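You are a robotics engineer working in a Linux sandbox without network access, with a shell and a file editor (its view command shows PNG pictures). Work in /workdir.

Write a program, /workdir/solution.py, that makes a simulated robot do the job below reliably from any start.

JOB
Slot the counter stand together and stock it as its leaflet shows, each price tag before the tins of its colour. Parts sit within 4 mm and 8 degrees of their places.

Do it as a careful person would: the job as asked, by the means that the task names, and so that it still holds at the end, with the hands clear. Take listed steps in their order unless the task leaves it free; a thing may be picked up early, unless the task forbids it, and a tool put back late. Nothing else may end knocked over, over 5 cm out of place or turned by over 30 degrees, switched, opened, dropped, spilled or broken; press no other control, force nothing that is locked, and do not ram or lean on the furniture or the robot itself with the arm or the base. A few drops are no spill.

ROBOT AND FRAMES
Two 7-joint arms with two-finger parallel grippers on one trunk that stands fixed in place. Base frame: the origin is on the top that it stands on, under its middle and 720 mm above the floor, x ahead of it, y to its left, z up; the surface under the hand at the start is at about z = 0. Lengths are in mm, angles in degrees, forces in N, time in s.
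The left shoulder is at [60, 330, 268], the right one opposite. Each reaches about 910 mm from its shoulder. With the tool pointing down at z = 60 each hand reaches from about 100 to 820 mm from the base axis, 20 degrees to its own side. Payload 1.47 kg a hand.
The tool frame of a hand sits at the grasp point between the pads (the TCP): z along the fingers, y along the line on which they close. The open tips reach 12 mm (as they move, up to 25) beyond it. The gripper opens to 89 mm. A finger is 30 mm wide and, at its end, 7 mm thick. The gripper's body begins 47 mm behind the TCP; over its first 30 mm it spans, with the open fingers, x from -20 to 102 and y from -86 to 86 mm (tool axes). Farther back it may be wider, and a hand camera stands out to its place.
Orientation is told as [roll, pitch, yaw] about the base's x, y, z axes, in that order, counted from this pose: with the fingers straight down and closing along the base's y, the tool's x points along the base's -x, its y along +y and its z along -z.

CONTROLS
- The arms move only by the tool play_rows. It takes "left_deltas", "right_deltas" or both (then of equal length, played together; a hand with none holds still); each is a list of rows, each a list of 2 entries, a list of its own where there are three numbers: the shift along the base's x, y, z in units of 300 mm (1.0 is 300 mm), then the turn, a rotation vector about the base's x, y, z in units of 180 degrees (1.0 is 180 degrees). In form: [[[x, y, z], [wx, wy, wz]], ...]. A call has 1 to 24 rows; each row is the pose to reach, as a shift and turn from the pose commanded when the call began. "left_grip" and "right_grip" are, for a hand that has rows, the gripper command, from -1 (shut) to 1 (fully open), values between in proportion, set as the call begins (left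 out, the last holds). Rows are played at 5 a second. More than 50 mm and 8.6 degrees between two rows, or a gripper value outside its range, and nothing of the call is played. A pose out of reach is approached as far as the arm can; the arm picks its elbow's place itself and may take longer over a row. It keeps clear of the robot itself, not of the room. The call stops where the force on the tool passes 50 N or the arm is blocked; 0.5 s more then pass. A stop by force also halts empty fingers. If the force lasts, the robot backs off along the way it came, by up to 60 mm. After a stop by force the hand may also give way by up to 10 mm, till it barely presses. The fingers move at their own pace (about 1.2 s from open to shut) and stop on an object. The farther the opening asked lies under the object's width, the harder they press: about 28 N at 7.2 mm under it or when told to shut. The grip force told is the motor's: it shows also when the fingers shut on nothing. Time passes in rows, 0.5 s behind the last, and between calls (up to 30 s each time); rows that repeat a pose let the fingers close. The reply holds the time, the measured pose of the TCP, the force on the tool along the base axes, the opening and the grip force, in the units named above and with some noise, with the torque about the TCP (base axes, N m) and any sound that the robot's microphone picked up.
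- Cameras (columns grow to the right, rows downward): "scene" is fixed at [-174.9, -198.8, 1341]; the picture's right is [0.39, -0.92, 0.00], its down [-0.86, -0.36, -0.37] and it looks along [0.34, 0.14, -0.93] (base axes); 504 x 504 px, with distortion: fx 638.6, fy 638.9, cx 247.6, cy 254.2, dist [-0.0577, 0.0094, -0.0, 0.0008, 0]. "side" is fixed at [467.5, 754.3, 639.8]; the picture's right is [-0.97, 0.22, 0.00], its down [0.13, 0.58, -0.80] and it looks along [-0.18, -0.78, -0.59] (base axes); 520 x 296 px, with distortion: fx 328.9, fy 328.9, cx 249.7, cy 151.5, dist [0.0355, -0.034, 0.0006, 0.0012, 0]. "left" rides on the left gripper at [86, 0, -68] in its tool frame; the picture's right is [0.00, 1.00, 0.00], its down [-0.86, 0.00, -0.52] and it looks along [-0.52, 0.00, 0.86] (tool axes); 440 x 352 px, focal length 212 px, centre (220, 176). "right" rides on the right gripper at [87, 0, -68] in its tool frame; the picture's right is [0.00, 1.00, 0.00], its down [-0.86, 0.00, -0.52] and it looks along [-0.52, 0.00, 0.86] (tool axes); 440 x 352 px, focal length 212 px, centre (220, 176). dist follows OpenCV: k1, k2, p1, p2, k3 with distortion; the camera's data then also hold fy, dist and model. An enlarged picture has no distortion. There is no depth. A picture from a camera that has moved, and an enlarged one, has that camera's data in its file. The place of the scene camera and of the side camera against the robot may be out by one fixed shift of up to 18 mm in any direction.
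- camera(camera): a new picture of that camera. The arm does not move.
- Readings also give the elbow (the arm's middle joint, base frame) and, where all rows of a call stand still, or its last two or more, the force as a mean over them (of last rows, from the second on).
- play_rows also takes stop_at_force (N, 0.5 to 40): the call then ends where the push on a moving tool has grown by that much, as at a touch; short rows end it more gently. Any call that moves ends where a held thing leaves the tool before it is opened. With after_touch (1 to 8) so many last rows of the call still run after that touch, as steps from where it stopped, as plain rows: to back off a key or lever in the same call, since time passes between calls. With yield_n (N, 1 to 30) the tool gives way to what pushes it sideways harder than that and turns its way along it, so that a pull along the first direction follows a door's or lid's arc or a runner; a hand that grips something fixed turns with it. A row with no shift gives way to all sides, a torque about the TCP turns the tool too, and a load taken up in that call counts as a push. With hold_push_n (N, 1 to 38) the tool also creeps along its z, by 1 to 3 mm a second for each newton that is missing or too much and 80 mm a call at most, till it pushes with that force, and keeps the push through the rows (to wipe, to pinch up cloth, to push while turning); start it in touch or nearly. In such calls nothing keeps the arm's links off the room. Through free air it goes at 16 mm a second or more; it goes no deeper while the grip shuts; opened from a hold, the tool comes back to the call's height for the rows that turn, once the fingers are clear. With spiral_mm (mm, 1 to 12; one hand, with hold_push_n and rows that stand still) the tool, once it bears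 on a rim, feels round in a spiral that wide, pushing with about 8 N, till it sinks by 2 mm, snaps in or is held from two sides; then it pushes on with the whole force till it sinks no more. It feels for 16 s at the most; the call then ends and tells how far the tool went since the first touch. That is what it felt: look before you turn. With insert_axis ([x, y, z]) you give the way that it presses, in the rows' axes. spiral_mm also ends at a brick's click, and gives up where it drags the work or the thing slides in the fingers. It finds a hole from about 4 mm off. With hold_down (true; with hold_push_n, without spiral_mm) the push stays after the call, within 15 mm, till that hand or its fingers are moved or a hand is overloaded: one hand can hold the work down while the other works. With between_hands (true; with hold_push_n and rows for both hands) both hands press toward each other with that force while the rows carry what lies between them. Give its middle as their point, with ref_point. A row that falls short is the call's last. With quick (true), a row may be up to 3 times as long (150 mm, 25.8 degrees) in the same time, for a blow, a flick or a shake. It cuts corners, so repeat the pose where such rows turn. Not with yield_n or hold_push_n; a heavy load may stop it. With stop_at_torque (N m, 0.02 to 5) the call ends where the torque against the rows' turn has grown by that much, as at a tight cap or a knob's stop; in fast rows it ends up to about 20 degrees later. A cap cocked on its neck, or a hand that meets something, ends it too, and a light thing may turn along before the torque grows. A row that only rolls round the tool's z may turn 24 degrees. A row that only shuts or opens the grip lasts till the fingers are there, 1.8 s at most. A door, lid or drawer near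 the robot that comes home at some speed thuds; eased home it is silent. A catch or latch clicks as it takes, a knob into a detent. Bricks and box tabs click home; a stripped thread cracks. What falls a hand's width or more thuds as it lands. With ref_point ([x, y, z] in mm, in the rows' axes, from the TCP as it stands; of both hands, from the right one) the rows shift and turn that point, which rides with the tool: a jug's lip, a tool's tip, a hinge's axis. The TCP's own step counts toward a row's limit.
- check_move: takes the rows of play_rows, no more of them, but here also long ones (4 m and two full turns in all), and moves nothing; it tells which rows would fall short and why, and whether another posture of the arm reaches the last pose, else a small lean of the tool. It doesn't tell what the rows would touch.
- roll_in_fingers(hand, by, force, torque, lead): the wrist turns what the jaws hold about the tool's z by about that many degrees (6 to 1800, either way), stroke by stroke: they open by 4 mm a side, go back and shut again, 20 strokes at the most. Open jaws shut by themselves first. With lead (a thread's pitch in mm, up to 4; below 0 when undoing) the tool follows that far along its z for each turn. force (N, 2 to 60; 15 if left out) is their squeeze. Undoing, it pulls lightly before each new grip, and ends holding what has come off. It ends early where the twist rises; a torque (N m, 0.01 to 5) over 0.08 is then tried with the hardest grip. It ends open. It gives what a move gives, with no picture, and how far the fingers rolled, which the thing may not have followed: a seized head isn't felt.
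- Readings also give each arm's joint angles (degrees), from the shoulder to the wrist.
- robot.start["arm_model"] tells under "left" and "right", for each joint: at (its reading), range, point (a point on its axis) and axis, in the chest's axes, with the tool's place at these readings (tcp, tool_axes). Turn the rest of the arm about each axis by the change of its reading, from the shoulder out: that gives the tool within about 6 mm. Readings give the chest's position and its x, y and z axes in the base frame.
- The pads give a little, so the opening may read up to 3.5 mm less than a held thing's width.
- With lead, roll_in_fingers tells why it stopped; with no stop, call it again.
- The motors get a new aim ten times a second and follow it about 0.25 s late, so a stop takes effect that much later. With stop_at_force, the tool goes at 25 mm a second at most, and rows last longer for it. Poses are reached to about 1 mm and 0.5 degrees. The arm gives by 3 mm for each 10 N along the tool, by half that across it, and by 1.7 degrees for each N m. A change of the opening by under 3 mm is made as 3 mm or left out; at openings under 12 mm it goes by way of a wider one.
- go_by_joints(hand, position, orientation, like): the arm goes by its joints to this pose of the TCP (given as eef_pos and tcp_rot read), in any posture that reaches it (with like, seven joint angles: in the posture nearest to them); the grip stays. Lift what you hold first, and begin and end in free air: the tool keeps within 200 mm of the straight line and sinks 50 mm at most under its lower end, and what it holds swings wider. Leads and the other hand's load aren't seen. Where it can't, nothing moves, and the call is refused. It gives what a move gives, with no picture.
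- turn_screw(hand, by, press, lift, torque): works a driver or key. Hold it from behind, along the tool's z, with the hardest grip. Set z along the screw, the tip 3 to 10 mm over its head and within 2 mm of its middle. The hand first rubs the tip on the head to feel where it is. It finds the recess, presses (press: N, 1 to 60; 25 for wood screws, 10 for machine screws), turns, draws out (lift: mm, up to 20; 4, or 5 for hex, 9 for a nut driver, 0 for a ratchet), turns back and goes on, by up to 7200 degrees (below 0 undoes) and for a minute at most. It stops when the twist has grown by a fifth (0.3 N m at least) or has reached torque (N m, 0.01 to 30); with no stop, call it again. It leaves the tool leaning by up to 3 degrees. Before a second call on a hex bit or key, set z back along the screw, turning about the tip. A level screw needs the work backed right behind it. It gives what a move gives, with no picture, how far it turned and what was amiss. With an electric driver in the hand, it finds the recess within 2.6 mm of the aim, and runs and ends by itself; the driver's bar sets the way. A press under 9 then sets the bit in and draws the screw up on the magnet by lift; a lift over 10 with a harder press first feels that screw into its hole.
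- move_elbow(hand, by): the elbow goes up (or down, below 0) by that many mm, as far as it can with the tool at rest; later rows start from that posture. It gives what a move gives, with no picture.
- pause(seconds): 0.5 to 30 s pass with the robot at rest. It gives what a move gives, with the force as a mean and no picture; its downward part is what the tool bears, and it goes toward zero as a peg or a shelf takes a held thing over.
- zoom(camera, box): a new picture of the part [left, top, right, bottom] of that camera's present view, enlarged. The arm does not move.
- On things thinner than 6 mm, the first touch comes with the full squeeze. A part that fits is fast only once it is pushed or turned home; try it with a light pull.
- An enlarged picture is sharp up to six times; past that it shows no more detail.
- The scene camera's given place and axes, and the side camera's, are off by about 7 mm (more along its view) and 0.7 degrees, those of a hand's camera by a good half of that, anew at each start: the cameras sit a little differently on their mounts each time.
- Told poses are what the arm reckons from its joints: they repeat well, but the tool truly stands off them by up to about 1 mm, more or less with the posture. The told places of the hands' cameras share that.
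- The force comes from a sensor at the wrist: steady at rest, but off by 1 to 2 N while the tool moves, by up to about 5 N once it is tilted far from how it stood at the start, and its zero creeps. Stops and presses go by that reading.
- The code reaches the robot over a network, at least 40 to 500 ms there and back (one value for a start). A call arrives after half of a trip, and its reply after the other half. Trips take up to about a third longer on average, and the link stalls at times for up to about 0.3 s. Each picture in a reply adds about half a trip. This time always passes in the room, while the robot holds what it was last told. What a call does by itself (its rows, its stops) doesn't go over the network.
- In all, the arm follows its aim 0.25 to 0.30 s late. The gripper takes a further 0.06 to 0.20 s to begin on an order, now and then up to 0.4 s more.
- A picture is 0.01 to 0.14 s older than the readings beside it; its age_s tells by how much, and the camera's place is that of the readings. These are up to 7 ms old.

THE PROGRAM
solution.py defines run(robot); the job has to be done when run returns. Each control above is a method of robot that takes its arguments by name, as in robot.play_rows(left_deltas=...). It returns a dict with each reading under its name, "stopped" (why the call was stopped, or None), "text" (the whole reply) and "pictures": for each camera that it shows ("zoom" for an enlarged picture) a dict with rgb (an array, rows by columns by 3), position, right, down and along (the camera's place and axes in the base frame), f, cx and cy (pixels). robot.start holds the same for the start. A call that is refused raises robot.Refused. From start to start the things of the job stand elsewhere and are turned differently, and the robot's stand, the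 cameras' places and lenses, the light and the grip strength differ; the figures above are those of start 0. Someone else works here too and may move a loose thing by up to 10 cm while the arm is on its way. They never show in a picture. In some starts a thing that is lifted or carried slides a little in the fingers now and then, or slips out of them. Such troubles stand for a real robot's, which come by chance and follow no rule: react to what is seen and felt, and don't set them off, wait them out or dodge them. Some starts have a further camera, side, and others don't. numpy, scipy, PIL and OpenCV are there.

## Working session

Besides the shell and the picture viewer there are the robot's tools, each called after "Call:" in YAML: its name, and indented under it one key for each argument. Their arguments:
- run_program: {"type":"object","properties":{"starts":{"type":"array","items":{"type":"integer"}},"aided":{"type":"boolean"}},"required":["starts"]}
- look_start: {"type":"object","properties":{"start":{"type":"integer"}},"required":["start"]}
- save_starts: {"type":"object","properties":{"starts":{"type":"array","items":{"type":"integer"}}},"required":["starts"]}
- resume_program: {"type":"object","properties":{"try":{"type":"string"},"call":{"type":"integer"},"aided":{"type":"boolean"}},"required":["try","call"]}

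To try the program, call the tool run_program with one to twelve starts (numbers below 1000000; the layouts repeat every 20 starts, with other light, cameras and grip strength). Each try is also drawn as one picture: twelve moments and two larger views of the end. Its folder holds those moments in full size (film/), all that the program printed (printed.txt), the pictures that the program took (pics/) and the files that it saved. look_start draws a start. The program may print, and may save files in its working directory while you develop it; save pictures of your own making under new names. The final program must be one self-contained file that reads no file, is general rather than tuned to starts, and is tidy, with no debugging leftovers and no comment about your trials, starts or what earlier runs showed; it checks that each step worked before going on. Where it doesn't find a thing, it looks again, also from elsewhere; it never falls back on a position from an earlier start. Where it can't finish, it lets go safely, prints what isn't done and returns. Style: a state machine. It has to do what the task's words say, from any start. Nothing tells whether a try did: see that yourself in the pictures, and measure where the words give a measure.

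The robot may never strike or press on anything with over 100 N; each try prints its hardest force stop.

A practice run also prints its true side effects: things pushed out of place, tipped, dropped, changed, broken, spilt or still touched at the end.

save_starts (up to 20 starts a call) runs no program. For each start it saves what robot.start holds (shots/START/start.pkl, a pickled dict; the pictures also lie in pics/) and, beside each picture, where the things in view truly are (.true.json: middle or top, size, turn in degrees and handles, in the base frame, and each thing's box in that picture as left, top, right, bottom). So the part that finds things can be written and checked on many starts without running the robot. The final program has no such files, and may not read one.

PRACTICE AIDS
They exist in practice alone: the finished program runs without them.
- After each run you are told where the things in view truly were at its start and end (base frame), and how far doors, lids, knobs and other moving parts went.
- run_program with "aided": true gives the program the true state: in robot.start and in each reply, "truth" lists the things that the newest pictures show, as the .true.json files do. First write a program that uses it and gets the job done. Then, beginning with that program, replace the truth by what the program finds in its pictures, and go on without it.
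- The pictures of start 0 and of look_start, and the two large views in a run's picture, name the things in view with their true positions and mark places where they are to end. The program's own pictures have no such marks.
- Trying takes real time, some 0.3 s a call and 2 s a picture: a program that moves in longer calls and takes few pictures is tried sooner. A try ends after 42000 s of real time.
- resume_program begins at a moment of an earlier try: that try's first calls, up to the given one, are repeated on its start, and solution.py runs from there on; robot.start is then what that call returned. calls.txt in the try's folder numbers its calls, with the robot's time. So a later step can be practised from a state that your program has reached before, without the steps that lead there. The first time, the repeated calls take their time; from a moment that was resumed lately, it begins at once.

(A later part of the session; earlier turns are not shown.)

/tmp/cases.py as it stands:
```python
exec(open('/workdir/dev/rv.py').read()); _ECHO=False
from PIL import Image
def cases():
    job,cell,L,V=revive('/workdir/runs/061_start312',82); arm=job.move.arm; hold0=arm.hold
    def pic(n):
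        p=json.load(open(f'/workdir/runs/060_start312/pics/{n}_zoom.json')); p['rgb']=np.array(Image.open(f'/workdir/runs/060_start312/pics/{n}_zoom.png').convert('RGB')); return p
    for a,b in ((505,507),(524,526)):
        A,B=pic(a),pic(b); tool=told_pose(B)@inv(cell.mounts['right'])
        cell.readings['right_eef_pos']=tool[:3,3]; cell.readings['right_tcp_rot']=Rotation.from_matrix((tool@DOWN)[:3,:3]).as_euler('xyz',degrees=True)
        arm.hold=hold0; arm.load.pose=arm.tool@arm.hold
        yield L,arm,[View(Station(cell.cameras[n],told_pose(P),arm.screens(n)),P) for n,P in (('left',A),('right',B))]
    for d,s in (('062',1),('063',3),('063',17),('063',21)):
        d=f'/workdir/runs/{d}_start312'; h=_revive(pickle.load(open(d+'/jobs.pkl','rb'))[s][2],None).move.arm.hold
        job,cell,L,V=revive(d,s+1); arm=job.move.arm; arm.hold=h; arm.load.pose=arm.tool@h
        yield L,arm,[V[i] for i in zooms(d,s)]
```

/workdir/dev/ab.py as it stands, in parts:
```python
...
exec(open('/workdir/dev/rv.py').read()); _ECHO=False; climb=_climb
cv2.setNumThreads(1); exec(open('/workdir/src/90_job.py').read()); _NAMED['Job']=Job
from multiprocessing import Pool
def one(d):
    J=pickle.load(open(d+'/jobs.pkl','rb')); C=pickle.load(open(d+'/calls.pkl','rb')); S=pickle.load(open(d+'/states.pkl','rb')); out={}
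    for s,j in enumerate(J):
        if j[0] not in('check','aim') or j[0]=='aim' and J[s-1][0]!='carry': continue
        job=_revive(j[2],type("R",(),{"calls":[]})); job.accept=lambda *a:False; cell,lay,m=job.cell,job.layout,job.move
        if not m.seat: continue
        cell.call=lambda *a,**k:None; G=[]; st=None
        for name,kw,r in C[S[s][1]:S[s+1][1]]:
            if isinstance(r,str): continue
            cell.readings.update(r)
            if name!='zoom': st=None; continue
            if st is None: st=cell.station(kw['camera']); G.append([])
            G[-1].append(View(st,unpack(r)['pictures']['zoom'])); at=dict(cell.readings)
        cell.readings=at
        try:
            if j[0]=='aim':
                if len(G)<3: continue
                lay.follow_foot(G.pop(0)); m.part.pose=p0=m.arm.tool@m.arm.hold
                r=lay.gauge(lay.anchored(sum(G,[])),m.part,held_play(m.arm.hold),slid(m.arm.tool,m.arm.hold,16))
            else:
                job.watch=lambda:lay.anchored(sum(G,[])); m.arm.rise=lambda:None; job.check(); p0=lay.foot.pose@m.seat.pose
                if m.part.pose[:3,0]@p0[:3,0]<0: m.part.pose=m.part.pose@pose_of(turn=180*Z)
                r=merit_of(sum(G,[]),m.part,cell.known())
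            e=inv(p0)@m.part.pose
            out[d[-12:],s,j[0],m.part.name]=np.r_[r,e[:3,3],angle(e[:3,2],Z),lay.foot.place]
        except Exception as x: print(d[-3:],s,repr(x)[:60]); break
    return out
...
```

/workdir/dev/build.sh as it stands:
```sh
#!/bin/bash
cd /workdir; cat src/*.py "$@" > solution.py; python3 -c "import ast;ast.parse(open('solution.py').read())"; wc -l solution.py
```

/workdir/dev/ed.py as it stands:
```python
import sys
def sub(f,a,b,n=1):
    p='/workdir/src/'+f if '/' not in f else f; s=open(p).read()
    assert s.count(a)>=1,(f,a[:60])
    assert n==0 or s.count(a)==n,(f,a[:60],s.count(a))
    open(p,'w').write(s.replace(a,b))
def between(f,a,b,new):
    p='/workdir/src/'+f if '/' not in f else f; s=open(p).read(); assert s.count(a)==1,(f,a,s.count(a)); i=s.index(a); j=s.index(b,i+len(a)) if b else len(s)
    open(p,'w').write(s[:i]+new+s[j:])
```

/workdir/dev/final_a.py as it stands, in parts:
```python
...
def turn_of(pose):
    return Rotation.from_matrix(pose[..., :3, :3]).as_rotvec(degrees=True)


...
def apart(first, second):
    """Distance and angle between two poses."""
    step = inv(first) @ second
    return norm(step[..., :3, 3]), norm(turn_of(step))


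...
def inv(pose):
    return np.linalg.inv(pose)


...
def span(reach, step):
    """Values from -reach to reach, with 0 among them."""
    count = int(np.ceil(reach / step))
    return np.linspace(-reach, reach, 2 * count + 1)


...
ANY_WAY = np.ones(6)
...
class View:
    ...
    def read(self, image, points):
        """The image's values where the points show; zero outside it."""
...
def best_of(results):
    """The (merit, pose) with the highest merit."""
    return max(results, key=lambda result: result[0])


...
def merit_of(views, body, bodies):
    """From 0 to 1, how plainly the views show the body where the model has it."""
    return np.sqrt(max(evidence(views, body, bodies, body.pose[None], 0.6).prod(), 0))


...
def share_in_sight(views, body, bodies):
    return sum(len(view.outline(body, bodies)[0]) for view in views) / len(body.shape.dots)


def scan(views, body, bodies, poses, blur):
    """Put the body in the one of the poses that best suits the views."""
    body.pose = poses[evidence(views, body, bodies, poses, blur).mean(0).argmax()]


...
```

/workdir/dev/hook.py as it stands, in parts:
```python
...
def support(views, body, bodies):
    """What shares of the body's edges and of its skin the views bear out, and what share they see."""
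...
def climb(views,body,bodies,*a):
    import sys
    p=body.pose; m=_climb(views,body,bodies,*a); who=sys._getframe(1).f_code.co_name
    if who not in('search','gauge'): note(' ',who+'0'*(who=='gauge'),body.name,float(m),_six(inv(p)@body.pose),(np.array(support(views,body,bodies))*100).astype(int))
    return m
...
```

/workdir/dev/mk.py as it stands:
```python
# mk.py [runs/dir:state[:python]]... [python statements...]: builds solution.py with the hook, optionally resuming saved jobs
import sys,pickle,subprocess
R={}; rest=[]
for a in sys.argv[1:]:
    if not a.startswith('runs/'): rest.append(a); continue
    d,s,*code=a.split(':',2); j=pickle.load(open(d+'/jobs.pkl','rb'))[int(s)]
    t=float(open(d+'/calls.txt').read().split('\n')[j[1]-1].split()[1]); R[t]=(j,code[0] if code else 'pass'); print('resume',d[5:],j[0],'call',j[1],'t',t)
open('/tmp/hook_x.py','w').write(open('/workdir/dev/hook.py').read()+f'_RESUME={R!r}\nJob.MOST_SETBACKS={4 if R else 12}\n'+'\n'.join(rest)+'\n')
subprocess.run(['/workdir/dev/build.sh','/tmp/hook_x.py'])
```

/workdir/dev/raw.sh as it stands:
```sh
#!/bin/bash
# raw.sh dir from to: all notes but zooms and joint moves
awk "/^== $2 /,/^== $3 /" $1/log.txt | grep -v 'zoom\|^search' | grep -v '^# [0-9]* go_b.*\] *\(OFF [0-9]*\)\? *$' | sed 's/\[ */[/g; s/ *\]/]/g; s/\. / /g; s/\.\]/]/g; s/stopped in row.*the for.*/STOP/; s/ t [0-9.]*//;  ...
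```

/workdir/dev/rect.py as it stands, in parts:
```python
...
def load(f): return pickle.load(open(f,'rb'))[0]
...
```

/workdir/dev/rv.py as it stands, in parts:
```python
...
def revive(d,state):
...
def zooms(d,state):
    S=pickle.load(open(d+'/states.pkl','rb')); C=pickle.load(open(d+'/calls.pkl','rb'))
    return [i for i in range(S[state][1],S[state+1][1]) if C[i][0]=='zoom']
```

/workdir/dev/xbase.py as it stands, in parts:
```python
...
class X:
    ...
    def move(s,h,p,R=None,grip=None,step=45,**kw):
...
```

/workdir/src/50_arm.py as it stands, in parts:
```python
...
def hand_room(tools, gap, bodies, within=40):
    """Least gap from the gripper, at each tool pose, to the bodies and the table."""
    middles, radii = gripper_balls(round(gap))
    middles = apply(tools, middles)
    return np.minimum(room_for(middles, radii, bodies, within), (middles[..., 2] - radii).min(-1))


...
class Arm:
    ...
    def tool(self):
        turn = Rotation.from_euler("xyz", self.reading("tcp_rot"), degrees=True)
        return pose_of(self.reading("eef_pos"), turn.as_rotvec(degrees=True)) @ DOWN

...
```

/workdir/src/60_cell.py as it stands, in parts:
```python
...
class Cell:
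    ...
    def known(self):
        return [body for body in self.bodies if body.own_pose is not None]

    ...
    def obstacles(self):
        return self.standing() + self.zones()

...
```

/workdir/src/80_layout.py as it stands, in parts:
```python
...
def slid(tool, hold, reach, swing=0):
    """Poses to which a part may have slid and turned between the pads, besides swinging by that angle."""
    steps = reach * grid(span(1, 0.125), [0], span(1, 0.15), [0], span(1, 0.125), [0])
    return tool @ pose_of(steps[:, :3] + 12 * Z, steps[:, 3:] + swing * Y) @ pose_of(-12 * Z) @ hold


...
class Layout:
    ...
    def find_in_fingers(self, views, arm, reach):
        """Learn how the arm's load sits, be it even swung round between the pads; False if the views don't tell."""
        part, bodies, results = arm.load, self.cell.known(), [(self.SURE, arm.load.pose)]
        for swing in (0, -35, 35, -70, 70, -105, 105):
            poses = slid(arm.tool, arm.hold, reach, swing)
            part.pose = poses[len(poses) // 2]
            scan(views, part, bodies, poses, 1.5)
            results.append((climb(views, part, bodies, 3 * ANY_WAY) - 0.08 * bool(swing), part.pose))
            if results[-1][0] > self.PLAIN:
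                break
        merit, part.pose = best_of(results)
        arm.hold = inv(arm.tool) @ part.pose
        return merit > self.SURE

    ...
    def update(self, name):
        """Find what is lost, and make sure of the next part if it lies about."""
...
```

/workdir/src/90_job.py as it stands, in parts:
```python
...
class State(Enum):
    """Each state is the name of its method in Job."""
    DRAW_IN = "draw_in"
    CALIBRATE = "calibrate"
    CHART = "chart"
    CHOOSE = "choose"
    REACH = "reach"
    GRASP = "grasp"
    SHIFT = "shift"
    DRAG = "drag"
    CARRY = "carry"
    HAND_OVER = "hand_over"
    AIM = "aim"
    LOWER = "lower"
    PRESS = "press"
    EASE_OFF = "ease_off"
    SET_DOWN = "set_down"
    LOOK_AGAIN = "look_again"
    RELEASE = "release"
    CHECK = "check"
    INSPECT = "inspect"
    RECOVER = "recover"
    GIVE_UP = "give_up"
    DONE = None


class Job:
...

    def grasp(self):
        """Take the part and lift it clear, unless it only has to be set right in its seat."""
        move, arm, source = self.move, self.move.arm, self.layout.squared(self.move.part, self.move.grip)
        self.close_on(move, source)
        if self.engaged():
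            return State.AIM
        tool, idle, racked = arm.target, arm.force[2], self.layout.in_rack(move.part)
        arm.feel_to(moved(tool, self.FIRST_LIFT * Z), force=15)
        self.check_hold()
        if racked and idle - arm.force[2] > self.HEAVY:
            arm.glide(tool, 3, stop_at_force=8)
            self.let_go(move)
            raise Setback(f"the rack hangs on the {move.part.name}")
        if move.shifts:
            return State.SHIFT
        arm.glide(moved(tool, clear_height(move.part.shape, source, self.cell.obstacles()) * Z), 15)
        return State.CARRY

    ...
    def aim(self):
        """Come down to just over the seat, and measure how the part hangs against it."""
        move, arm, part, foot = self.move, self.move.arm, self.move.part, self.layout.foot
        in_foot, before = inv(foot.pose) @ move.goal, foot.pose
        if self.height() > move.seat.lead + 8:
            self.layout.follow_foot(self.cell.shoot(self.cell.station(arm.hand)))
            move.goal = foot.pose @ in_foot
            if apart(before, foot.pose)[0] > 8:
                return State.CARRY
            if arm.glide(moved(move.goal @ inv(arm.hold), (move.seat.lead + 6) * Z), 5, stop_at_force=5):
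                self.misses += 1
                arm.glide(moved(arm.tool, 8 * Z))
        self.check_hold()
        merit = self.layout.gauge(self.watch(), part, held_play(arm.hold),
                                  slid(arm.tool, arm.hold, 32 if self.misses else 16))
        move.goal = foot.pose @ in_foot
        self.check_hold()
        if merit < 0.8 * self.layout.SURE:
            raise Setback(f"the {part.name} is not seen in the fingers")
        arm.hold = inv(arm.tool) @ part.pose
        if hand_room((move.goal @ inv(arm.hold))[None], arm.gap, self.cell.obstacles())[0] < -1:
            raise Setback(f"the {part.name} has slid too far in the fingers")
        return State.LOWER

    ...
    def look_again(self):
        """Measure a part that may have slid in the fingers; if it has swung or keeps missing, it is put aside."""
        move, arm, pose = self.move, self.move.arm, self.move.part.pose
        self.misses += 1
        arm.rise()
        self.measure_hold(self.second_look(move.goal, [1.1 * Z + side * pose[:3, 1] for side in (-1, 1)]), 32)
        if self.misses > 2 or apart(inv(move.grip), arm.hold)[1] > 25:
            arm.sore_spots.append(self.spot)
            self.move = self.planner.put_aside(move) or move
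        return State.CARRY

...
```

View /workdir/my/m.png

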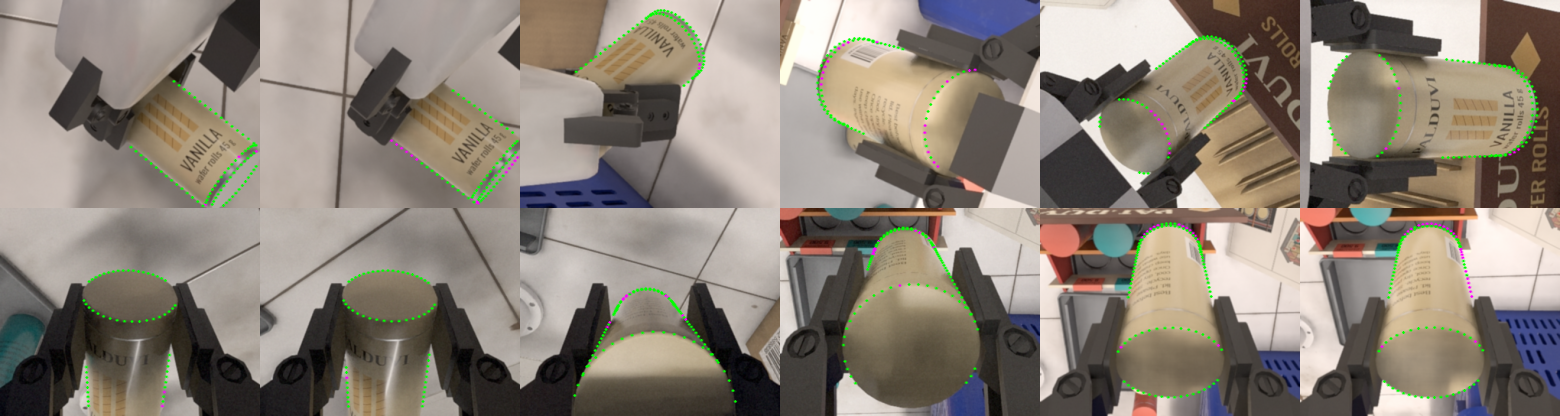

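```bash
cd /workdir && cat > /tmp/e.py <<'E'
exec(open('/workdir/dev/ed.py').read())
between('80_layout.py','        for swing in (0, -35, 35, -70, 70, -105, 105):','        merit, part.pose = best_of(results)\n        arm.hold','''        for swing in span(105, 35):
            poses = slid(arm.tool, arm.hold, reach, swing)
            part.pose = poses[len(poses) // 2]
            scan(views, part, bodies, poses, 1 + reach / 20)
            scan(views, part, bodies, slid(arm.tool, inv(arm.tool) @ part.pose, 0.45 * reach), 1.2)
            results.append((climb(views, part, bodies, 2.5 * ANY_WAY) - 0.0007 * abs(swing), part.pose))
''')
J='90_job.py'
sub(J,'''        if hand_room((move.goal @ inv(arm.hold))[None], arm.gap, self.cell.obstacles())[0] < -1:
''','''        if self.cramped():
''')
sub(J,'''    def grasp(self):''','''    def cramped(self):
        """Whether the hand, as it now holds the part, would have no room at the goal."""
        arm = self.move.arm
        return hand_room((self.move.goal @ inv(arm.hold))[None], arm.gap, self.cell.obstacles())[0] < -1

    def grasp(self):''')
sub(J,'if self.misses > 2 or apart(','if self.misses > 2 or self.cramped() or apart(')
sub(J,'"""Measure a part that may have slid in the fingers; if it has swung or keeps missing, it is put aside."""','"""Measure a part that may have slid in the fingers; if it sits badly or keeps missing, it is put aside."""')
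E
python3 /tmp/e.py; cat > /tmp/a.py <<'E'
exec(open('/tmp/cases.py').read())
def more():
    yield from cases()
    for d in sorted(glob.glob('/workdir/runs/0[3-5]*')):
        if not os.path.exists(d+'/jobs.pkl') or not os.path.exists(d+'/calls.pkl'): continue
        J=pickle.load(open(d+'/jobs.pkl','rb'))
        for s,j in enumerate(J[:-1]):
            if j[0] in('look_again','hand_over'):
                try:
                    z=zooms(d,s); job,cell,L,V=revive(d,s); C=pickle.load(open(d+'/calls.pkl','rb')); cell.readings.update(C[z[-1]][2]); arm=job.move.arm; arm.load.pose=arm.tool@arm.hold
                except Exception as e: print(d,s,'skip',repr(e)[:50]); continue
                print(d[-12:],s,j[0],end=' '); yield L,arm,[V[i] for i in z]
for L,arm,views in more():
    h0=arm.hold; t=time.time(); r=L.find_in_fingers(views,arm,32); p=inv(h0)@arm.hold
    print(arm.load.name,r,'%.1fs %.2f'%(time.time()-t,merit_of(views,arm.load,L.cell.known())),p[:3,3].round(1),turn_of(p).round(1),(np.array(support(views,arm.load,L.cell.known()))*100).astype(int))
E
python3 /tmp/a.py
```

```text
vanilla tin True 2.2s 0.57 [  9.5 -31.6  22.7] [-93.4 -30.3  -2.3] [97 73 94]
vanilla tin True 2.2s 0.61 [  9.3 -31.7  23. ] [-94.6 -27.8   0.6] [89 85 94]
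vanilla tin True 2.1s 0.63 [ 12.  -36.3  82.4] [-142.   -46.3    0.4] [65 81 40]
vanilla tin True 2.6s 0.64 [-0.7 -3.6 -4.3] [ 1.7  0.3 -0.7] [ 82  84 134]
vanilla tin True 2.5s 0.62 [-0.   0.  -1.4] [ 1.1 -0.2  1.5] [ 86  84 147]
vanilla tin True 2.6s 0.63 [ 0.1  0.5 -0.9] [0.2 0.2 0.3] [ 86  86 151]
/041_start92 4 hand_over side board True 2.9s 0.55 [-16.   55.7  -1.9] [2.  1.3 0.9] [79 80 71]
/043_start92 7 hand_over side board True 2.9s 0.72 [-0.5 54.8 -0.3] [-0.1  0.4  0.1] [99 80 82]
/045_start95 10 hand_over middle board True 2.9s 0.63 [ 0.7 54.5  0.5] [-0.4 -0.1 -0.1] [98 51 56]
052_start106 7 look_again header board True 3.5s 0.57 [ 5.5 -0.5 -3.5] [ 0.4 -0.1 -0.4] [84 84 64]
057_start205 30 hand_over side board True 2.9s 0.58 [  4.9 -54.9   0.4] [ 0.2  0.4 -0.4] [74 87 71]
```

```bash
cd /workdir && cat > /tmp/e.py <<'E'
exec(open('/workdir/dev/ed.py').read())
sub('80_layout.py','''            results.append((climb(views, part, bodies, 2.5 * ANY_WAY) - 0.0007 * abs(swing), part.pose))
''','''            merit = climb(views, part, bodies, 2.5 * ANY_WAY)
            doubt = 0.0007 * abs(swing) / np.clip(share_in_sight(views, part, bodies), 0.1, 1) ** 2
            results.append((merit - doubt, part.pose))
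''')
E
python3 /tmp/e.py; sed -i 's/cell.readings.update(C\[z\[-1\]\]\[2\])/cell.readings.update(C[z[-1]-1][2] if C[z[-1]-1][0]=="pause" else C[z[0]-1][2])/' /tmp/a.py; python3 /tmp/a.py; python3 dev/mk.py "runs/061_start312:82:_swing('set_down',-75,30)" "runs/061_start312:134:_swing('carry',-65,45)"
```

```text
vanilla tin True 2.2s 0.57 [  9.5 -31.6  22.7] [-93.4 -30.3  -2.3] [97 73 94]
vanilla tin True 2.1s 0.61 [  9.3 -31.7  23. ] [-94.6 -27.8   0.6] [89 85 94]
vanilla tin True 2.0s 0.50 [ 3.  -9.9 28.8] [-30.7  -9.1   0.8] [ 92  59 122]
vanilla tin True 2.7s 0.64 [-0.7 -3.6 -4.3] [ 1.7  0.3 -0.7] [ 82  84 134]
vanilla tin True 2.7s 0.62 [-0.   0.  -1.4] [ 1.1 -0.2  1.5] [ 86  84 147]
vanilla tin True 2.6s 0.63 [ 0.1  0.5 -0.9] [0.2 0.2 0.3] [ 86  86 151]
/041_start92 4 hand_over side board True 3.3s 0.73 [ 1.   0.3 -0.3] [-0.4  0.7 -0.1] [98 90 70]
/043_start92 7 hand_over side board True 3.5s 0.72 [ 0.7 -0.1 -0. ] [-0.1  0.3  0.2] [100  80  82]
/045_start95 10 hand_over middle board True 3.4s 0.62 [ 0.5 -0.4  0.4] [-0.7  0.1 -0.2] [98 49 73]
052_start106 7 look_again header board True 3.6s 0.58 [  6.6   0.4 -23.5] [ 0.4 -0.2 -0.3] [87 84 64]
057_start205 30 hand_over side board True 3.7s 0.67 [ 2.   0.1 -0.5] [0.2 0.6 0.2] [87 91 70]
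2880 solution.py
resume 061_start312 set_down call 490 t 1057.9
resume 061_start312 carry call 812 t 1730.1
```

Call:
resume_program:
  try: "061_start312"
  call: 490

```text
start 312: the program ran to its end; ended at 1253 s after 82 calls; force stops 0; side effects: none; picture: runs/064_start312/film.png
truly, at the start (base frame, mm): stand foot middle [334.0, -34.0, 27.0], turned -1.0 degrees; sloping side board middle [316.0, 281.0, 65.0], turned -95.0 degrees; sloping side board middle [360.0, 277.0, 65.0], turned -95.0 degrees; low front board middle [228.0, 289.0, 28.0], turned -95.0 degrees; middle board middle [272.0, 285.0, 32.0], turned -95.0 degrees; header board middle [404.0, 273.0, 86.0], turned -95.0 degrees; strawberry price tag middle [202.0, -337.0, 26.0], turned -93.0 degrees; strawberry wafer tin middle [273.0, -265.0, 52.0], turned -93.0 degrees; strawberry wafer tin middle [343.0, -345.0, 52.0], turned -93.0 degrees; pandan price tag middle [210.0, -185.0, 26.0], turned -93.0 degrees; pandan wafer tin middle [255.0, -339.0, 52.0], turned 164.0 degrees; pandan wafer tin middle [352.0, -194.0, 52.0], turned -93.0 degrees; vanilla price tag middle [206.0, -261.0, 26.0], turned -93.0 degrees; vanilla wafer tin middle [277.0, -189.0, 52.0], turned -93.0 degrees; vanilla wafer tin middle [348.0, -269.0, 52.0], turned -93.0 degrees; strawberry wafer multipack middle [501.0, -406.0, 257.0], turned 87.0 degrees
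truly, at the end (base frame, mm): stand foot middle [334.0, -34.0, 27.0], turned -1.0 degrees; sloping side board middle [230.0, -31.0, 69.0], turned 89.0 degrees; sloping side board middle [440.0, -36.0, 69.0], turned 89.0 degrees; low front board middle [333.0, -100.0, 48.0], turned -1.0 degrees; middle board middle [335.0, -34.0, 74.0], turned -1.0 degrees; header board middle [337.0, 32.0, 138.0], turned -1.0 degrees; strawberry price tag middle [269.0, -98.0, 60.0], turned 178.0 degrees; strawberry wafer tin middle [273.0, -265.0, 52.0], turned -93.0 degrees; strawberry wafer tin middle [343.0, -345.0, 52.0], turned -93.0 degrees; pandan price tag middle [333.0, -100.0, 60.0], turned -1.0 degrees; pandan wafer tin middle [255.0, -339.0, 52.0], turned 164.0 degrees; pandan wafer tin middle [352.0, -194.0, 52.0], turned -93.0 degrees; vanilla price tag middle [206.0, -261.0, 26.0], turned -93.0 degrees; vanilla wafer tin middle [242.0, -507.0, 22.0], turned -67.0 degrees; vanilla wafer tin middle [348.0, -269.0, 52.0], turned -93.0 degrees; tin tray middle [281.0, -266.0, 17.0], turned -93.0 degrees
truly, parts that move: left full carton flap turns from 0 (shut) to 190 (open) degrees: 243 at the start, 243 to 243 on the way, 243 at the end
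```

Call:
resume_program:
  try: "061_start312"
  call: 812

```text
start 312: the program ran to its end; ended at 2251 s after 265 calls; force stops 0; side effects: none; picture: runs/065_start312/film.png
truly, at the start (base frame, mm): stand foot middle [334.0, -34.0, 27.0], turned -1.0 degrees; sloping side board middle [316.0, 281.0, 65.0], turned -95.0 degrees; sloping side board middle [360.0, 277.0, 65.0], turned -95.0 degrees; low front board middle [228.0, 289.0, 28.0], turned -95.0 degrees; middle board middle [272.0, 285.0, 32.0], turned -95.0 degrees; header board middle [404.0, 273.0, 86.0], turned -95.0 degrees; strawberry price tag middle [202.0, -337.0, 26.0], turned -93.0 degrees; strawberry wafer tin middle [273.0, -265.0, 52.0], turned -93.0 degrees; strawberry wafer tin middle [343.0, -345.0, 52.0], turned -93.0 degrees; pandan price tag middle [210.0, -185.0, 26.0], turned -93.0 degrees; pandan wafer tin middle [255.0, -339.0, 52.0], turned 164.0 degrees; pandan wafer tin middle [352.0, -194.0, 52.0], turned -93.0 degrees; vanilla price tag middle [206.0, -261.0, 26.0], turned -93.0 degrees; vanilla wafer tin middle [277.0, -189.0, 52.0], turned -93.0 degrees; vanilla wafer tin middle [348.0, -269.0, 52.0], turned -93.0 degrees; strawberry wafer multipack middle [501.0, -406.0, 257.0], turned 87.0 degrees
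truly, at the end (base frame, mm): stand foot middle [334.0, -34.0, 27.0], turned -1.0 degrees; sloping side board middle [229.0, -31.0, 69.0], turned 89.0 degrees; sloping side board middle [439.0, -36.0, 69.0], turned 89.0 degrees; low front board middle [332.0, -100.0, 48.0], turned -1.0 degrees; middle board middle [334.0, -34.0, 74.0], turned -1.0 degrees; header board middle [336.0, 32.0, 138.0], turned -1.0 degrees; strawberry price tag middle [269.0, -98.0, 60.0], turned 178.0 degrees; strawberry wafer tin middle [273.0, 0.0, 93.0], turned 31.0 degrees; strawberry wafer tin middle [343.0, -345.0, 52.0], turned -93.0 degrees; pandan price tag middle [333.0, -100.0, 60.0], turned -2.0 degrees; pandan wafer tin middle [255.0, -339.0, 52.0], turned 164.0 degrees; pandan wafer tin middle [335.0, -2.0, 93.0], turned -8.0 degrees; vanilla price tag middle [394.0, -101.0, 60.0], turned -2.0 degrees; vanilla wafer tin middle [397.0, -3.0, 93.0], turned -10.0 degrees; vanilla wafer tin middle [347.0, -269.0, 52.0], turned -93.0 degrees; strawberry wafer multipack middle [510.0, -407.0, 257.0], turned 87.0 degrees
truly, parts that move: left full carton flap turns from 0 (shut) to 190 (open) degrees: 243 at the start, 243 to 243 on the way, 243 at the end
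Setback: the vanilla tin is not seen in the fingers.
```

```bash
cd /workdir && for d in runs/064* runs/065*; do dev/raw.sh $d 0 100 130 | grep -v "^#\|gauge\|True\|find_in" | sed 's/== \([0-9]* [a-z_]*\).*/\1/' | paste -sd'|'; done
```

```text
0 set_down|depth -8.03|1 look_again|2 carry|3 set_down|depth -4.78|4 release|5 check| confirm vanilla tin 0.14 [2.3 1.4 -0.1 0.1 0 0] [31 81 41]|6 choose| follow tray 0.68 [-3.1 -0.2 -0 -0 0 -0.1] [87 92 74]|MOVE pandan tag left cost 27 [210.3 -185.8 25.5 -0.1 -0.1 -93.3] -> pandan tag grip [0 0 10.8 0 0 -180]|7 reach| confirm pandan tag 0.81 [-0.2 -0.4 0 0.3 -0.2 -0] [98 98 32]|8 grasp|9 carry|10 aim|hold err [-0.3 0.2 0.8 -0 -0.3 0.1]|11 lower|12 press|depth 1.18|13 release|14 check|rss 491 cpu 43
0 carry|1 aim|!! SETBACK the vanilla tin is not seen in the fingers|2 recover|3 look_again|4 carry|5 set_down|depth 0.32|6 release|7 check| confirm vanilla tin 0.28 [-0.1 -0.1 0.4 -0.2 0.5 -0] [39 78 40]|8 choose| follow board rack 0.75 [0.6 -0.4 0 0 0 -0] [92 93 86]| study vanilla tin 0.59 [0.2 -4.2 5.1 0.8 -0.2 -2] [76 71 202]| study vanilla tin 0.59 [0 -0.5 0.4 0 -0.1 0.1] [79 72 202]| confirm vanilla tin 0.60 [-0.1 -0 0 0.2 0.1 -0.1] [78 72 202]|MOVE vanilla tin left cost 71 [123.3 103 19.5 -89.6 -0.1 106.8] -> [130 105 47.5 0 0 106.8] grip [6.5 -20.1 -12.8 0 45 -72]|9 reach| confirm vanilla tin 0.72 [-0.5 -1.3 1 0.8 -0.4 -0] [91 91 84]|10 grasp|11 carry|12 look_again|13 carry|14 set_down|depth -0.31|15 release|16 check| confirm vanilla tin 0.87 [-0.7 0.9 -0.3 -0.1 0.1 -0] [100 95 33]|17 choose|MOVE vanilla tin left cost 92 [129.4 104.1 47.2 -0.1 0.1 106.8] -> vanilla tin grip [0 0.2 36.7 0 9 -90]|18 reach| confirm vanilla tin 0.56 [0.3 -0.6 -0.9 -0.3 -0.3 0] [97 62 97]|19 grasp|20 carry|21 aim|hold err [0.3 1.5 1.8 0 -0 -0.1]|22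 lower|23 press|depth 0.89|24 release|25 check|rss 486 cpu 76
```

```bash
cd /workdir && dev/build.sh && cp solution.py dev/final_b.py && md5sum solution.py && awk 'length>120' solution.py | wc -l; python3 -m pyflakes solution.py 2>&1 | head; grep -n "count_miss\|_SWING\|hook" solution.py | head -3; cat dev/meas.py; tail -2 dev/ends.txt
```

```text
2732 solution.py
481b0af7ef5686ae52490c84eae96b8a  solution.py
0
python3.13: No module named pyflakes
# rows: start; foot x y turn; sides, front, middle, header (x y z turn); per flavour tag (x y z turn), tin, tin (x y z)
import sys,numpy as np
for row in open('/workdir/dev/ends.txt').read().strip().split('\n')[-int(sys.argv[1]):]:
    P=[np.array(p.split(),float) for p in row.split(';')]; fx,fy,ft=P[1]; c,s=np.cos(np.radians(ft)),np.sin(np.radians(ft))
    G=[[(-105,0,69),(105,0,69)]]*2+[[(0,-66,48)],[(0,0,74)],[(0,66,137.5)]]
    for x in(-62,0,62): G+=[[(x,-66,59.5)]]+[[(x,33,92.5),(x,-33,59.5)]]*2
    E=[];T=[];used=set()
    for k,(p,g) in enumerate(zip(P[2:],G)):
        q=np.array([c*(p[0]-fx)+s*(p[1]-fy),-s*(p[0]-fx)+c*(p[1]-fy),p[2]]); d=np.linalg.norm(q-g,axis=1); E.append(d.min()); used.add(g[d.argmin()])
        if len(p)>3: T.append(abs((p[3]-ft-90+180)%360-180) if k<2 else abs((p[3]-ft+90)%180-90))
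    print(int(P[0][0]),'seats',len(used),'worst mm %.1f'%max(E),'worst deg',max(T))
318;286 -30 -1;182 -29 69 89;392 -31 69 90;286 -96 48 -1;287 -30 74 -1;288 36 138 0;224 -95 60 -1;225 4 93;225 -62 60;286 -96 60 -1;286 -63 60;288 3 93;347 -96 60 -1;349 2 93;348 -64 60
308;306 -96 -98;320 8 69 -8;291 -200 69 -8;240 -87 48 -98;306 -96 74 -98;371 -105 138 -98;249 -25 60 -98;347 -38 93;282 -31 60;241 -87 60 82;274 -91 60;338 -100 93;232 -148 60 -98;330 -162 93;265 -152 60
```

Call:
run_program:
  starts: [412,416,419]

```text
start 412: the program ran to its end; ended at 1569 s after 828 calls; force stops 0; side effects: none; picture: runs/066_start412/film.png
truly, at the start (base frame, mm): stand foot middle [334.0, -34.0, 27.0], turned -1.0 degrees; sloping side board middle [316.0, 281.0, 65.0], turned -95.0 degrees; sloping side board middle [360.0, 277.0, 65.0], turned -95.0 degrees; low front board middle [228.0, 289.0, 28.0], turned -95.0 degrees; middle board middle [272.0, 285.0, 32.0], turned -95.0 degrees; header board middle [404.0, 273.0, 86.0], turned -95.0 degrees; strawberry price tag middle [202.0, -337.0, 26.0], turned -93.0 degrees; strawberry wafer tin middle [273.0, -265.0, 52.0], turned -93.0 degrees; strawberry wafer tin middle [343.0, -345.0, 52.0], turned -93.0 degrees; pandan price tag middle [210.0, -185.0, 26.0], turned -93.0 degrees; pandan wafer tin middle [255.0, -339.0, 52.0], turned 164.0 degrees; pandan wafer tin middle [352.0, -194.0, 52.0], turned -93.0 degrees; vanilla price tag middle [206.0, -261.0, 26.0], turned -93.0 degrees; vanilla wafer tin middle [277.0, -189.0, 52.0], turned -93.0 degrees; vanilla wafer tin middle [348.0, -269.0, 52.0], turned -93.0 degrees; strawberry wafer multipack middle [501.0, -406.0, 257.0],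 turned 87.0 degrees
truly, at the end (base frame, mm): stand foot middle [334.0, -34.0, 27.0], turned -1.0 degrees; sloping side board middle [230.0, -32.0, 69.0], turned 88.0 degrees; sloping side board middle [440.0, -37.0, 69.0], turned 89.0 degrees; low front board middle [332.0, -100.0, 48.0], turned -2.0 degrees; middle board middle [335.0, -34.0, 74.0], turned -1.0 degrees; header board middle [337.0, 31.0, 138.0], turned -1.0 degrees; strawberry price tag middle [270.0, -99.0, 60.0], turned 178.0 degrees; strawberry wafer tin middle [274.0, 0.0, 93.0], turned -6.0 degrees; strawberry wafer tin middle [272.0, -66.0, 60.0], turned -24.0 degrees; pandan price tag middle [333.0, -100.0, 60.0], turned -2.0 degrees; pandan wafer tin middle [334.0, -67.0, 60.0], turned -143.0 degrees; pandan wafer tin middle [336.0, -2.0, 93.0], turned -5.0 degrees; vanilla price tag middle [395.0, -102.0, 60.0], turned -2.0 degrees; vanilla wafer tin middle [396.0, -3.0, 93.0], turned -6.0 degrees; vanilla wafer tin middle [395.0, -69.0, 60.0], turned -5.0 degrees; strawberry wafer multipack middle [501.0, -406.0, 257.0], turned 87.0 degrees
truly, parts that move: cardboard liner flap turns from 0 (shut) to 93 (open) degrees: 93 at the start, 93 to 93 on the way, 93 at the end
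The stand is built and stocked.

start 416: the program ran to its end; ended at 1777 s after 862 calls; force stops 0; side effects: none; picture: runs/066_start416/film.png
truly, at the start (base frame, mm): stand foot middle [357.0, 47.0, 27.0], turned 104.0 degrees; sloping side board middle [315.0, 340.0, 65.0], turned -90.0 degrees; sloping side board middle [359.0, 340.0, 65.0], turned -90.0 degrees; low front board middle [227.0, 340.0, 28.0], turned -90.0 degrees; middle board middle [271.0, 340.0, 32.0], turned -90.0 degrees; header board middle [403.0, 340.0, 86.0], turned -90.0 degrees; strawberry price tag middle [206.0, -305.0, 18.0], turned -88.0 degrees; strawberry wafer tin middle [287.0, -230.0, 52.0], turned -90.0 degrees; strawberry wafer tin middle [362.0, -306.0, 52.0], turned -90.0 degrees; pandan price tag middle [220.0, -154.0, 26.0], turned -90.0 degrees; pandan wafer tin middle [287.0, -306.0, 52.0], turned -90.0 degrees; pandan wafer tin middle [362.0, -154.0, 52.0], turned -90.0 degrees; vanilla price tag middle [220.0, -230.0, 26.0], turned -90.0 degrees; vanilla wafer tin middle [267.0, -140.0, 52.0], turned -179.0 degrees; vanilla wafer tin middle [362.0, -230.0, 52.0], turned -90.0 degrees; strawberry wafer multipack middle [501.0, -356.0, 257.0], turned 87.0 degrees
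truly, at the end (base frame, mm): stand foot middle [357.0, 47.0, 27.0], turned 104.0 degrees; sloping side board middle [382.0, -53.0, 69.0], turned -166.0 degrees; sloping side board middle [331.0, 150.0, 69.0], turned -166.0 degrees; low front board middle [421.0, 64.0, 48.0], turned 104.0 degrees; middle board middle [357.0, 48.0, 74.0], turned 104.0 degrees; header board middle [292.0, 33.0, 138.0], turned 104.0 degrees; strawberry price tag middle [437.0, 2.0, 60.0], turned -76.0 degrees; strawberry wafer tin middle [404.0, -5.0, 60.0], turned 106.0 degrees; strawberry wafer tin middle [340.0, -20.0, 93.0], turned 104.0 degrees; pandan price tag middle [421.0, 64.0, 60.0], turned -76.0 degrees; pandan wafer tin middle [325.0, 39.0, 93.0], turned 67.0 degrees; pandan wafer tin middle [389.0, 55.0, 60.0], turned 105.0 degrees; vanilla price tag middle [406.0, 122.0, 60.0], turned 104.0 degrees; vanilla wafer tin middle [310.0, 100.0, 93.0], turned 14.0 degrees; vanilla wafer tin middle [374.0, 115.0, 60.0], turned 104.0 degrees; strawberry wafer multipack middle [501.0, -356.0, 257.0], turned 87.0 degrees
truly, parts that move: cardboard liner flap turns from 0 (shut) to 93 (open) degrees: 93 at the start, 93 to 93 on the way, 93 at the end
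The stand is built and stocked.

start 419: the program ran to its end; ended at 1357 s after 811 calls; force stops 0; side effects: none; picture: runs/066_start419/film.png
truly, at the start (base frame, mm): stand foot middle [318.0, 7.0, 27.0], turned -92.0 degrees; sloping side board middle [315.0, 290.0, 65.0], turned -90.0 degrees; sloping side board middle [359.0, 290.0, 65.0], turned -90.0 degrees; low front board middle [227.0, 290.0, 28.0], turned -90.0 degrees; middle board middle [271.0, 290.0, 32.0], turned -90.0 degrees; header board middle [403.0, 290.0, 86.0], turned -90.0 degrees; strawberry price tag middle [201.0, -349.0, 26.0], turned -93.0 degrees; strawberry wafer tin middle [271.0, -277.0, 52.0], turned -93.0 degrees; strawberry wafer tin middle [343.0, -356.0, 52.0], turned -93.0 degrees; pandan price tag middle [208.0, -198.0, 26.0], turned -93.0 degrees; pandan wafer tin middle [268.0, -353.0, 52.0], turned -93.0 degrees; pandan wafer tin middle [350.0, -204.0, 52.0], turned -93.0 degrees; vanilla price tag middle [205.0, -274.0, 26.0], turned -93.0 degrees; vanilla wafer tin middle [288.0, -186.0, 52.0], turned 2.0 degrees; vanilla wafer tin middle [346.0, -280.0, 52.0], turned -93.0 degrees; strawberry wafer multipack middle [501.0, -406.0, 257.0], turned 87.0 degrees
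truly, at the end (base frame, mm): stand foot middle [318.0, 7.0, 27.0], turned -92.0 degrees; sloping side board middle [322.0, 111.0, 69.0], turned -2.0 degrees; sloping side board middle [314.0, -98.0, 69.0], turned -3.0 degrees; low front board middle [252.0, 9.0, 48.0], turned -92.0 degrees; middle board middle [318.0, 6.0, 74.0], turned -92.0 degrees; header board middle [385.0, 3.0, 138.0], turned -92.0 degrees; strawberry price tag middle [255.0, 72.0, 60.0], turned 88.0 degrees; strawberry wafer tin middle [354.0, 67.0, 93.0], turned -59.0 degrees; strawberry wafer tin middle [288.0, 70.0, 60.0], turned -113.0 degrees; pandan price tag middle [252.0, 7.0, 60.0], turned -92.0 degrees; pandan wafer tin middle [285.0, 7.0, 60.0], turned -63.0 degrees; pandan wafer tin middle [351.0, 5.0, 93.0], turned -94.0 degrees; vanilla price tag middle [250.0, -52.0, 60.0], turned -92.0 degrees; vanilla wafer tin middle [348.0, -57.0, 93.0], turned 0.0 degrees; vanilla wafer tin middle [282.0, -54.0, 60.0], turned -95.0 degrees; left full carton flap middle [234.0, -705.0, 402.0], turned to 243.0 degrees (shut 0.0, open 190.0)
truly, parts that move: left full carton flap turns from 0 (shut) to 190 (open) degrees: 243 at the start, 243 to 243 on the way, 243 at the end
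The stand is built and stocked.
```

```bash
cd /workdir && cat >> dev/ends.txt <<'E'
412;334 -34 -1;230 -32 69 88;440 -37 69 89;332 -100 48 -2;335 -34 74 -1;337 31 138 -1;270 -99 60 178;274 0 93;272 -66 60;333 -100 60 -2;334 -67 60;336 -2 93;395 -102 60 -2;396 -3 93;395 -69 60
416;357 47 104;382 -53 69 -166;331 150 69 -166;421 64 48 104;357 48 74 104;292 33 138 104;437 2 60 -76;404 -5 60;340 -20 93;421 64 60 -76;325 39 93;389 55 60;406 122 60 104;310 100 93;374 115 60
419;318 7 -92;322 111 69 -2;314 -98 69 -3;252 9 48 -92;318 6 74 -92;385 3 138 -92;255 72 60 88;354 67 93;288 70 60;252 7 60 -92;285 7 60;351 5 93;250 -52 60 -92;348 -57 93;282 -54 60
E
python3 dev/meas.py 3
```

```text
412 seats 14 worst mm 2.2 worst deg 1.0
416 seats 14 worst mm 2.2 worst deg 0.0
419 seats 14 worst mm 2.4 worst deg 1.0
```

Call:
run_program:
  starts: [406,400,401]

```text
start 406: the program ran to its end; ended at 1457 s after 840 calls; force stops 0; side effects: none; picture: runs/067_start406/film.png
truly, at the start (base frame, mm): stand foot middle [267.0, -4.0, 27.0], turned -15.0 degrees; sloping side board middle [315.0, 290.0, 65.0], turned -90.0 degrees; sloping side board middle [359.0, 290.0, 65.0], turned -90.0 degrees; low front board middle [227.0, 290.0, 28.0], turned -90.0 degrees; middle board middle [271.0, 290.0, 32.0], turned -90.0 degrees; header board middle [403.0, 290.0, 86.0], turned -90.0 degrees; strawberry price tag middle [214.0, -339.0, 26.0], turned -90.0 degrees; strawberry wafer tin middle [281.0, -264.0, 52.0], turned -90.0 degrees; strawberry wafer tin middle [356.0, -340.0, 52.0], turned -90.0 degrees; pandan price tag middle [214.0, -187.0, 26.0], turned -90.0 degrees; pandan wafer tin middle [281.0, -340.0, 52.0], turned -90.0 degrees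; pandan wafer tin middle [356.0, -188.0, 52.0], turned -90.0 degrees; vanilla price tag middle [214.0, -263.0, 26.0], turned -90.0 degrees; vanilla wafer tin middle [281.0, -188.0, 52.0], turned -90.0 degrees; vanilla wafer tin middle [356.0, -264.0, 52.0], turned -90.0 degrees; strawberry wafer multipack middle [501.0, -406.0, 257.0], turned 87.0 degrees
truly, at the end (base frame, mm): stand foot middle [267.0, -4.0, 27.0], turned -15.0 degrees; sloping side board middle [166.0, 23.0, 69.0], turned 75.0 degrees; sloping side board middle [369.0, -31.0, 69.0], turned 75.0 degrees; low front board middle [251.0, -68.0, 48.0], turned -15.0 degrees; middle board middle [268.0, -4.0, 74.0], turned -15.0 degrees; header board middle [285.0, 60.0, 138.0], turned -15.0 degrees; strawberry price tag middle [192.0, -52.0, 60.0], turned -15.0 degrees; strawberry wafer tin middle [216.0, 44.0, 93.0], turned -14.0 degrees; strawberry wafer tin middle [199.0, -21.0, 60.0], turned -15.0 degrees; pandan price tag middle [250.0, -67.0, 60.0], turned -15.0 degrees; pandan wafer tin middle [259.0, -36.0, 60.0], turned -15.0 degrees; pandan wafer tin middle [276.0, 29.0, 93.0], turned -15.0 degrees; vanilla price tag middle [311.0, -83.0, 60.0], turned -15.0 degrees; vanilla wafer tin middle [336.0, 12.0, 93.0], turned -15.0 degrees; vanilla wafer tin middle [319.0, -52.0, 60.0], turned -16.0 degrees; left full carton flap middle [234.0, -705.0, 402.0], turned to 243.0 degrees (shut 0.0, open 190.0)
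truly, parts that move: cardboard liner flap turns from 0 (shut) to 93 (open) degrees: 93 at the start, 93 to 93 on the way, 93 at the end; left full carton flap turns from 0 (shut) to 190 (open) degrees: 243 at the start, 243 to 243 on the way, 243 at the end
The stand is built and stocked.

start 400: the program ran to its end; ended at 1547 s after 902 calls; force stops 0; side effects: none; picture: runs/067_start400/film.png
truly, at the start (base frame, mm): stand foot middle [317.0, -1.0, 27.0], turned -88.0 degrees; sloping side board middle [318.0, 286.0, 65.0], turned -89.0 degrees; sloping side board middle [362.0, 287.0, 65.0], turned -89.0 degrees; low front board middle [230.0, 285.0, 28.0], turned -89.0 degrees; middle board middle [274.0, 286.0, 32.0], turned -89.0 degrees; header board middle [406.0, 288.0, 86.0], turned -89.0 degrees; strawberry price tag middle [216.0, -348.0, 26.0], turned -91.0 degrees; strawberry wafer tin middle [284.0, -273.0, 52.0], turned -91.0 degrees; strawberry wafer tin middle [358.0, -350.0, 52.0], turned -91.0 degrees; pandan price tag middle [218.0, -196.0, 26.0], turned -91.0 degrees; pandan wafer tin middle [283.0, -349.0, 52.0], turned -91.0 degrees; pandan wafer tin middle [360.0, -198.0, 52.0], turned -91.0 degrees; vanilla price tag middle [217.0, -272.0, 26.0], turned -91.0 degrees; vanilla wafer tin middle [285.0, -197.0, 52.0], turned -91.0 degrees; vanilla wafer tin middle [359.0, -274.0, 52.0], turned -91.0 degrees; strawberry wafer multipack middle [501.0, -406.0, 257.0], turned 87.0 degrees
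truly, at the end (base frame, mm): stand foot middle [317.0, -1.0, 27.0], turned -88.0 degrees; sloping side board middle [313.0, 103.0, 69.0], turned 2.0 degrees; sloping side board middle [321.0, -107.0, 69.0], turned 2.0 degrees; low front board middle [251.0, -4.0, 48.0], turned -88.0 degrees; middle board middle [317.0, -2.0, 74.0], turned -88.0 degrees; header board middle [383.0, 0.0, 138.0], turned -88.0 degrees; strawberry price tag middle [249.0, 58.0, 60.0], turned -88.0 degrees; strawberry wafer tin middle [282.0, 59.0, 60.0], turned -90.0 degrees; strawberry wafer tin middle [347.0, 61.0, 93.0], turned -70.0 degrees; pandan price tag middle [251.0, -3.0, 60.0], turned -88.0 degrees; pandan wafer tin middle [350.0, -1.0, 93.0], turned -89.0 degrees; pandan wafer tin middle [284.0, -3.0, 60.0], turned -89.0 degrees; vanilla price tag middle [253.0, -66.0, 60.0], turned -88.0 degrees; vanilla wafer tin middle [352.0, -63.0, 93.0], turned -89.0 degrees; vanilla wafer tin middle [287.0, -66.0, 60.0], turned -89.0 degrees; left full carton flap middle [234.0, -705.0, 402.0], turned to 243.0 degrees (shut 0.0, open 190.0)
truly, parts that move: left full carton flap turns from 0 (shut) to 190 (open) degrees: 243 at the start, 243 to 243 on the way, 243 at the end; cardboard liner flap turns from 0 (shut) to 93 (open) degrees: 93 at the start, 93 to 93 on the way, 93 at the end
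Setback: go_by_joints was refused: it found no way there; nothing moved.
The stand is built and stocked.

start 401: the program ran to its end; ended at 2021 s after 994 calls; force stops 0; side effects: none; picture: runs/067_start401/film.png
truly, at the start (base frame, mm): stand foot middle [252.0, 29.0, 27.0], turned 172.0 degrees; sloping side board middle [315.0, 290.0, 65.0], turned -90.0 degrees; sloping side board middle [359.0, 290.0, 65.0], turned -90.0 degrees; low front board middle [227.0, 290.0, 28.0], turned -90.0 degrees; middle board middle [271.0, 290.0, 32.0], turned -90.0 degrees; header board middle [403.0, 290.0, 86.0], turned -90.0 degrees; strawberry price tag middle [220.0, -356.0, 26.0], turned -90.0 degrees; strawberry wafer tin middle [287.0, -280.0, 52.0], turned -90.0 degrees; strawberry wafer tin middle [362.0, -356.0, 52.0], turned -90.0 degrees; pandan price tag middle [344.0, -151.0, 14.0], turned -10.0 degrees; pandan wafer tin middle [287.0, -356.0, 52.0], turned -90.0 degrees; pandan wafer tin middle [362.0, -204.0, 52.0], turned -90.0 degrees; vanilla price tag middle [220.0, -280.0, 26.0], turned -90.0 degrees; vanilla wafer tin middle [287.0, -204.0, 52.0], turned -90.0 degrees; vanilla wafer tin middle [362.0, -280.0, 52.0], turned -90.0 degrees; strawberry wafer multipack middle [501.0, -406.0, 257.0], turned 87.0 degrees
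truly, at the end (base frame, mm): stand foot middle [252.0, 29.0, 27.0], turned 172.0 degrees; sloping side board middle [355.0, 15.0, 69.0], turned -98.0 degrees; sloping side board middle [147.0, 44.0, 69.0], turned -98.0 degrees; low front board middle [261.0, 95.0, 48.0], turned 172.0 degrees; middle board middle [251.0, 29.0, 74.0], turned 172.0 degrees; header board middle [242.0, -36.0, 138.0], turned 172.0 degrees; strawberry price tag middle [323.0, 86.0, 60.0], turned 172.0 degrees; strawberry wafer tin middle [309.0, -12.0, 93.0], turned 149.0 degrees; strawberry wafer tin middle [318.0, 53.0, 60.0], turned -174.0 degrees; pandan price tag middle [261.0, 95.0, 60.0], turned 172.0 degrees; pandan wafer tin middle [257.0, 61.0, 60.0], turned -175.0 degrees; pandan wafer tin middle [246.0, -3.0, 93.0], turned 178.0 degrees; vanilla price tag middle [200.0, 103.0, 60.0], turned 172.0 degrees; vanilla wafer tin middle [185.0, 5.0, 93.0], turned 173.0 degrees; vanilla wafer tin middle [195.0, 70.0, 60.0], turned 172.0 degrees; strawberry wafer multipack middle [501.0, -406.0, 257.0], turned 87.0 degrees
truly, parts that move: left full carton flap turns from 0 (shut) to 190 (open) degrees: 243 at the start, 243 to 243 on the way, 243 at the end
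Setback: go_by_joints was refused: it found no way there; nothing moved.
The stand is built and stocked.
```

```bash
cd /workdir && cat >> dev/ends.txt <<'E'
406;267 -4 -15;166 23 69 75;369 -31 69 75;251 -68 48 -15;268 -4 74 -15;285 60 138 -15;192 -52 60 -15;216 44 93;199 -21 60;250 -67 60 -15;259 -36 60;276 29 93;311 -83 60 -15;336 12 93;319 -52 60
400;317 -1 -88;313 103 69 2;321 -107 69 2;251 -4 48 -88;317 -2 74 -88;383 0 138 -88;249 58 60 -88;282 59 60;347 61 93;251 -3 60 -88;350 -1 93;284 -3 60;253 -66 60 -88;352 -63 93;287 -66 60
401;252 29 172;355 15 69 -98;147 44 69 -98;261 95 48 172;251 29 74 172;242 -36 138 172;323 86 60 172;309 -12 93;318 53 60;261 95 60 172;257 61 60;246 -3 93;200 103 60 172;185 5 93;195 70 60
E
python3 dev/meas.py 3
```

```text
406 seats 14 worst mm 2.1 worst deg 0.0
400 seats 14 worst mm 2.1 worst deg 0.0
401 seats 14 worst mm 1.6 worst deg 0.0
```

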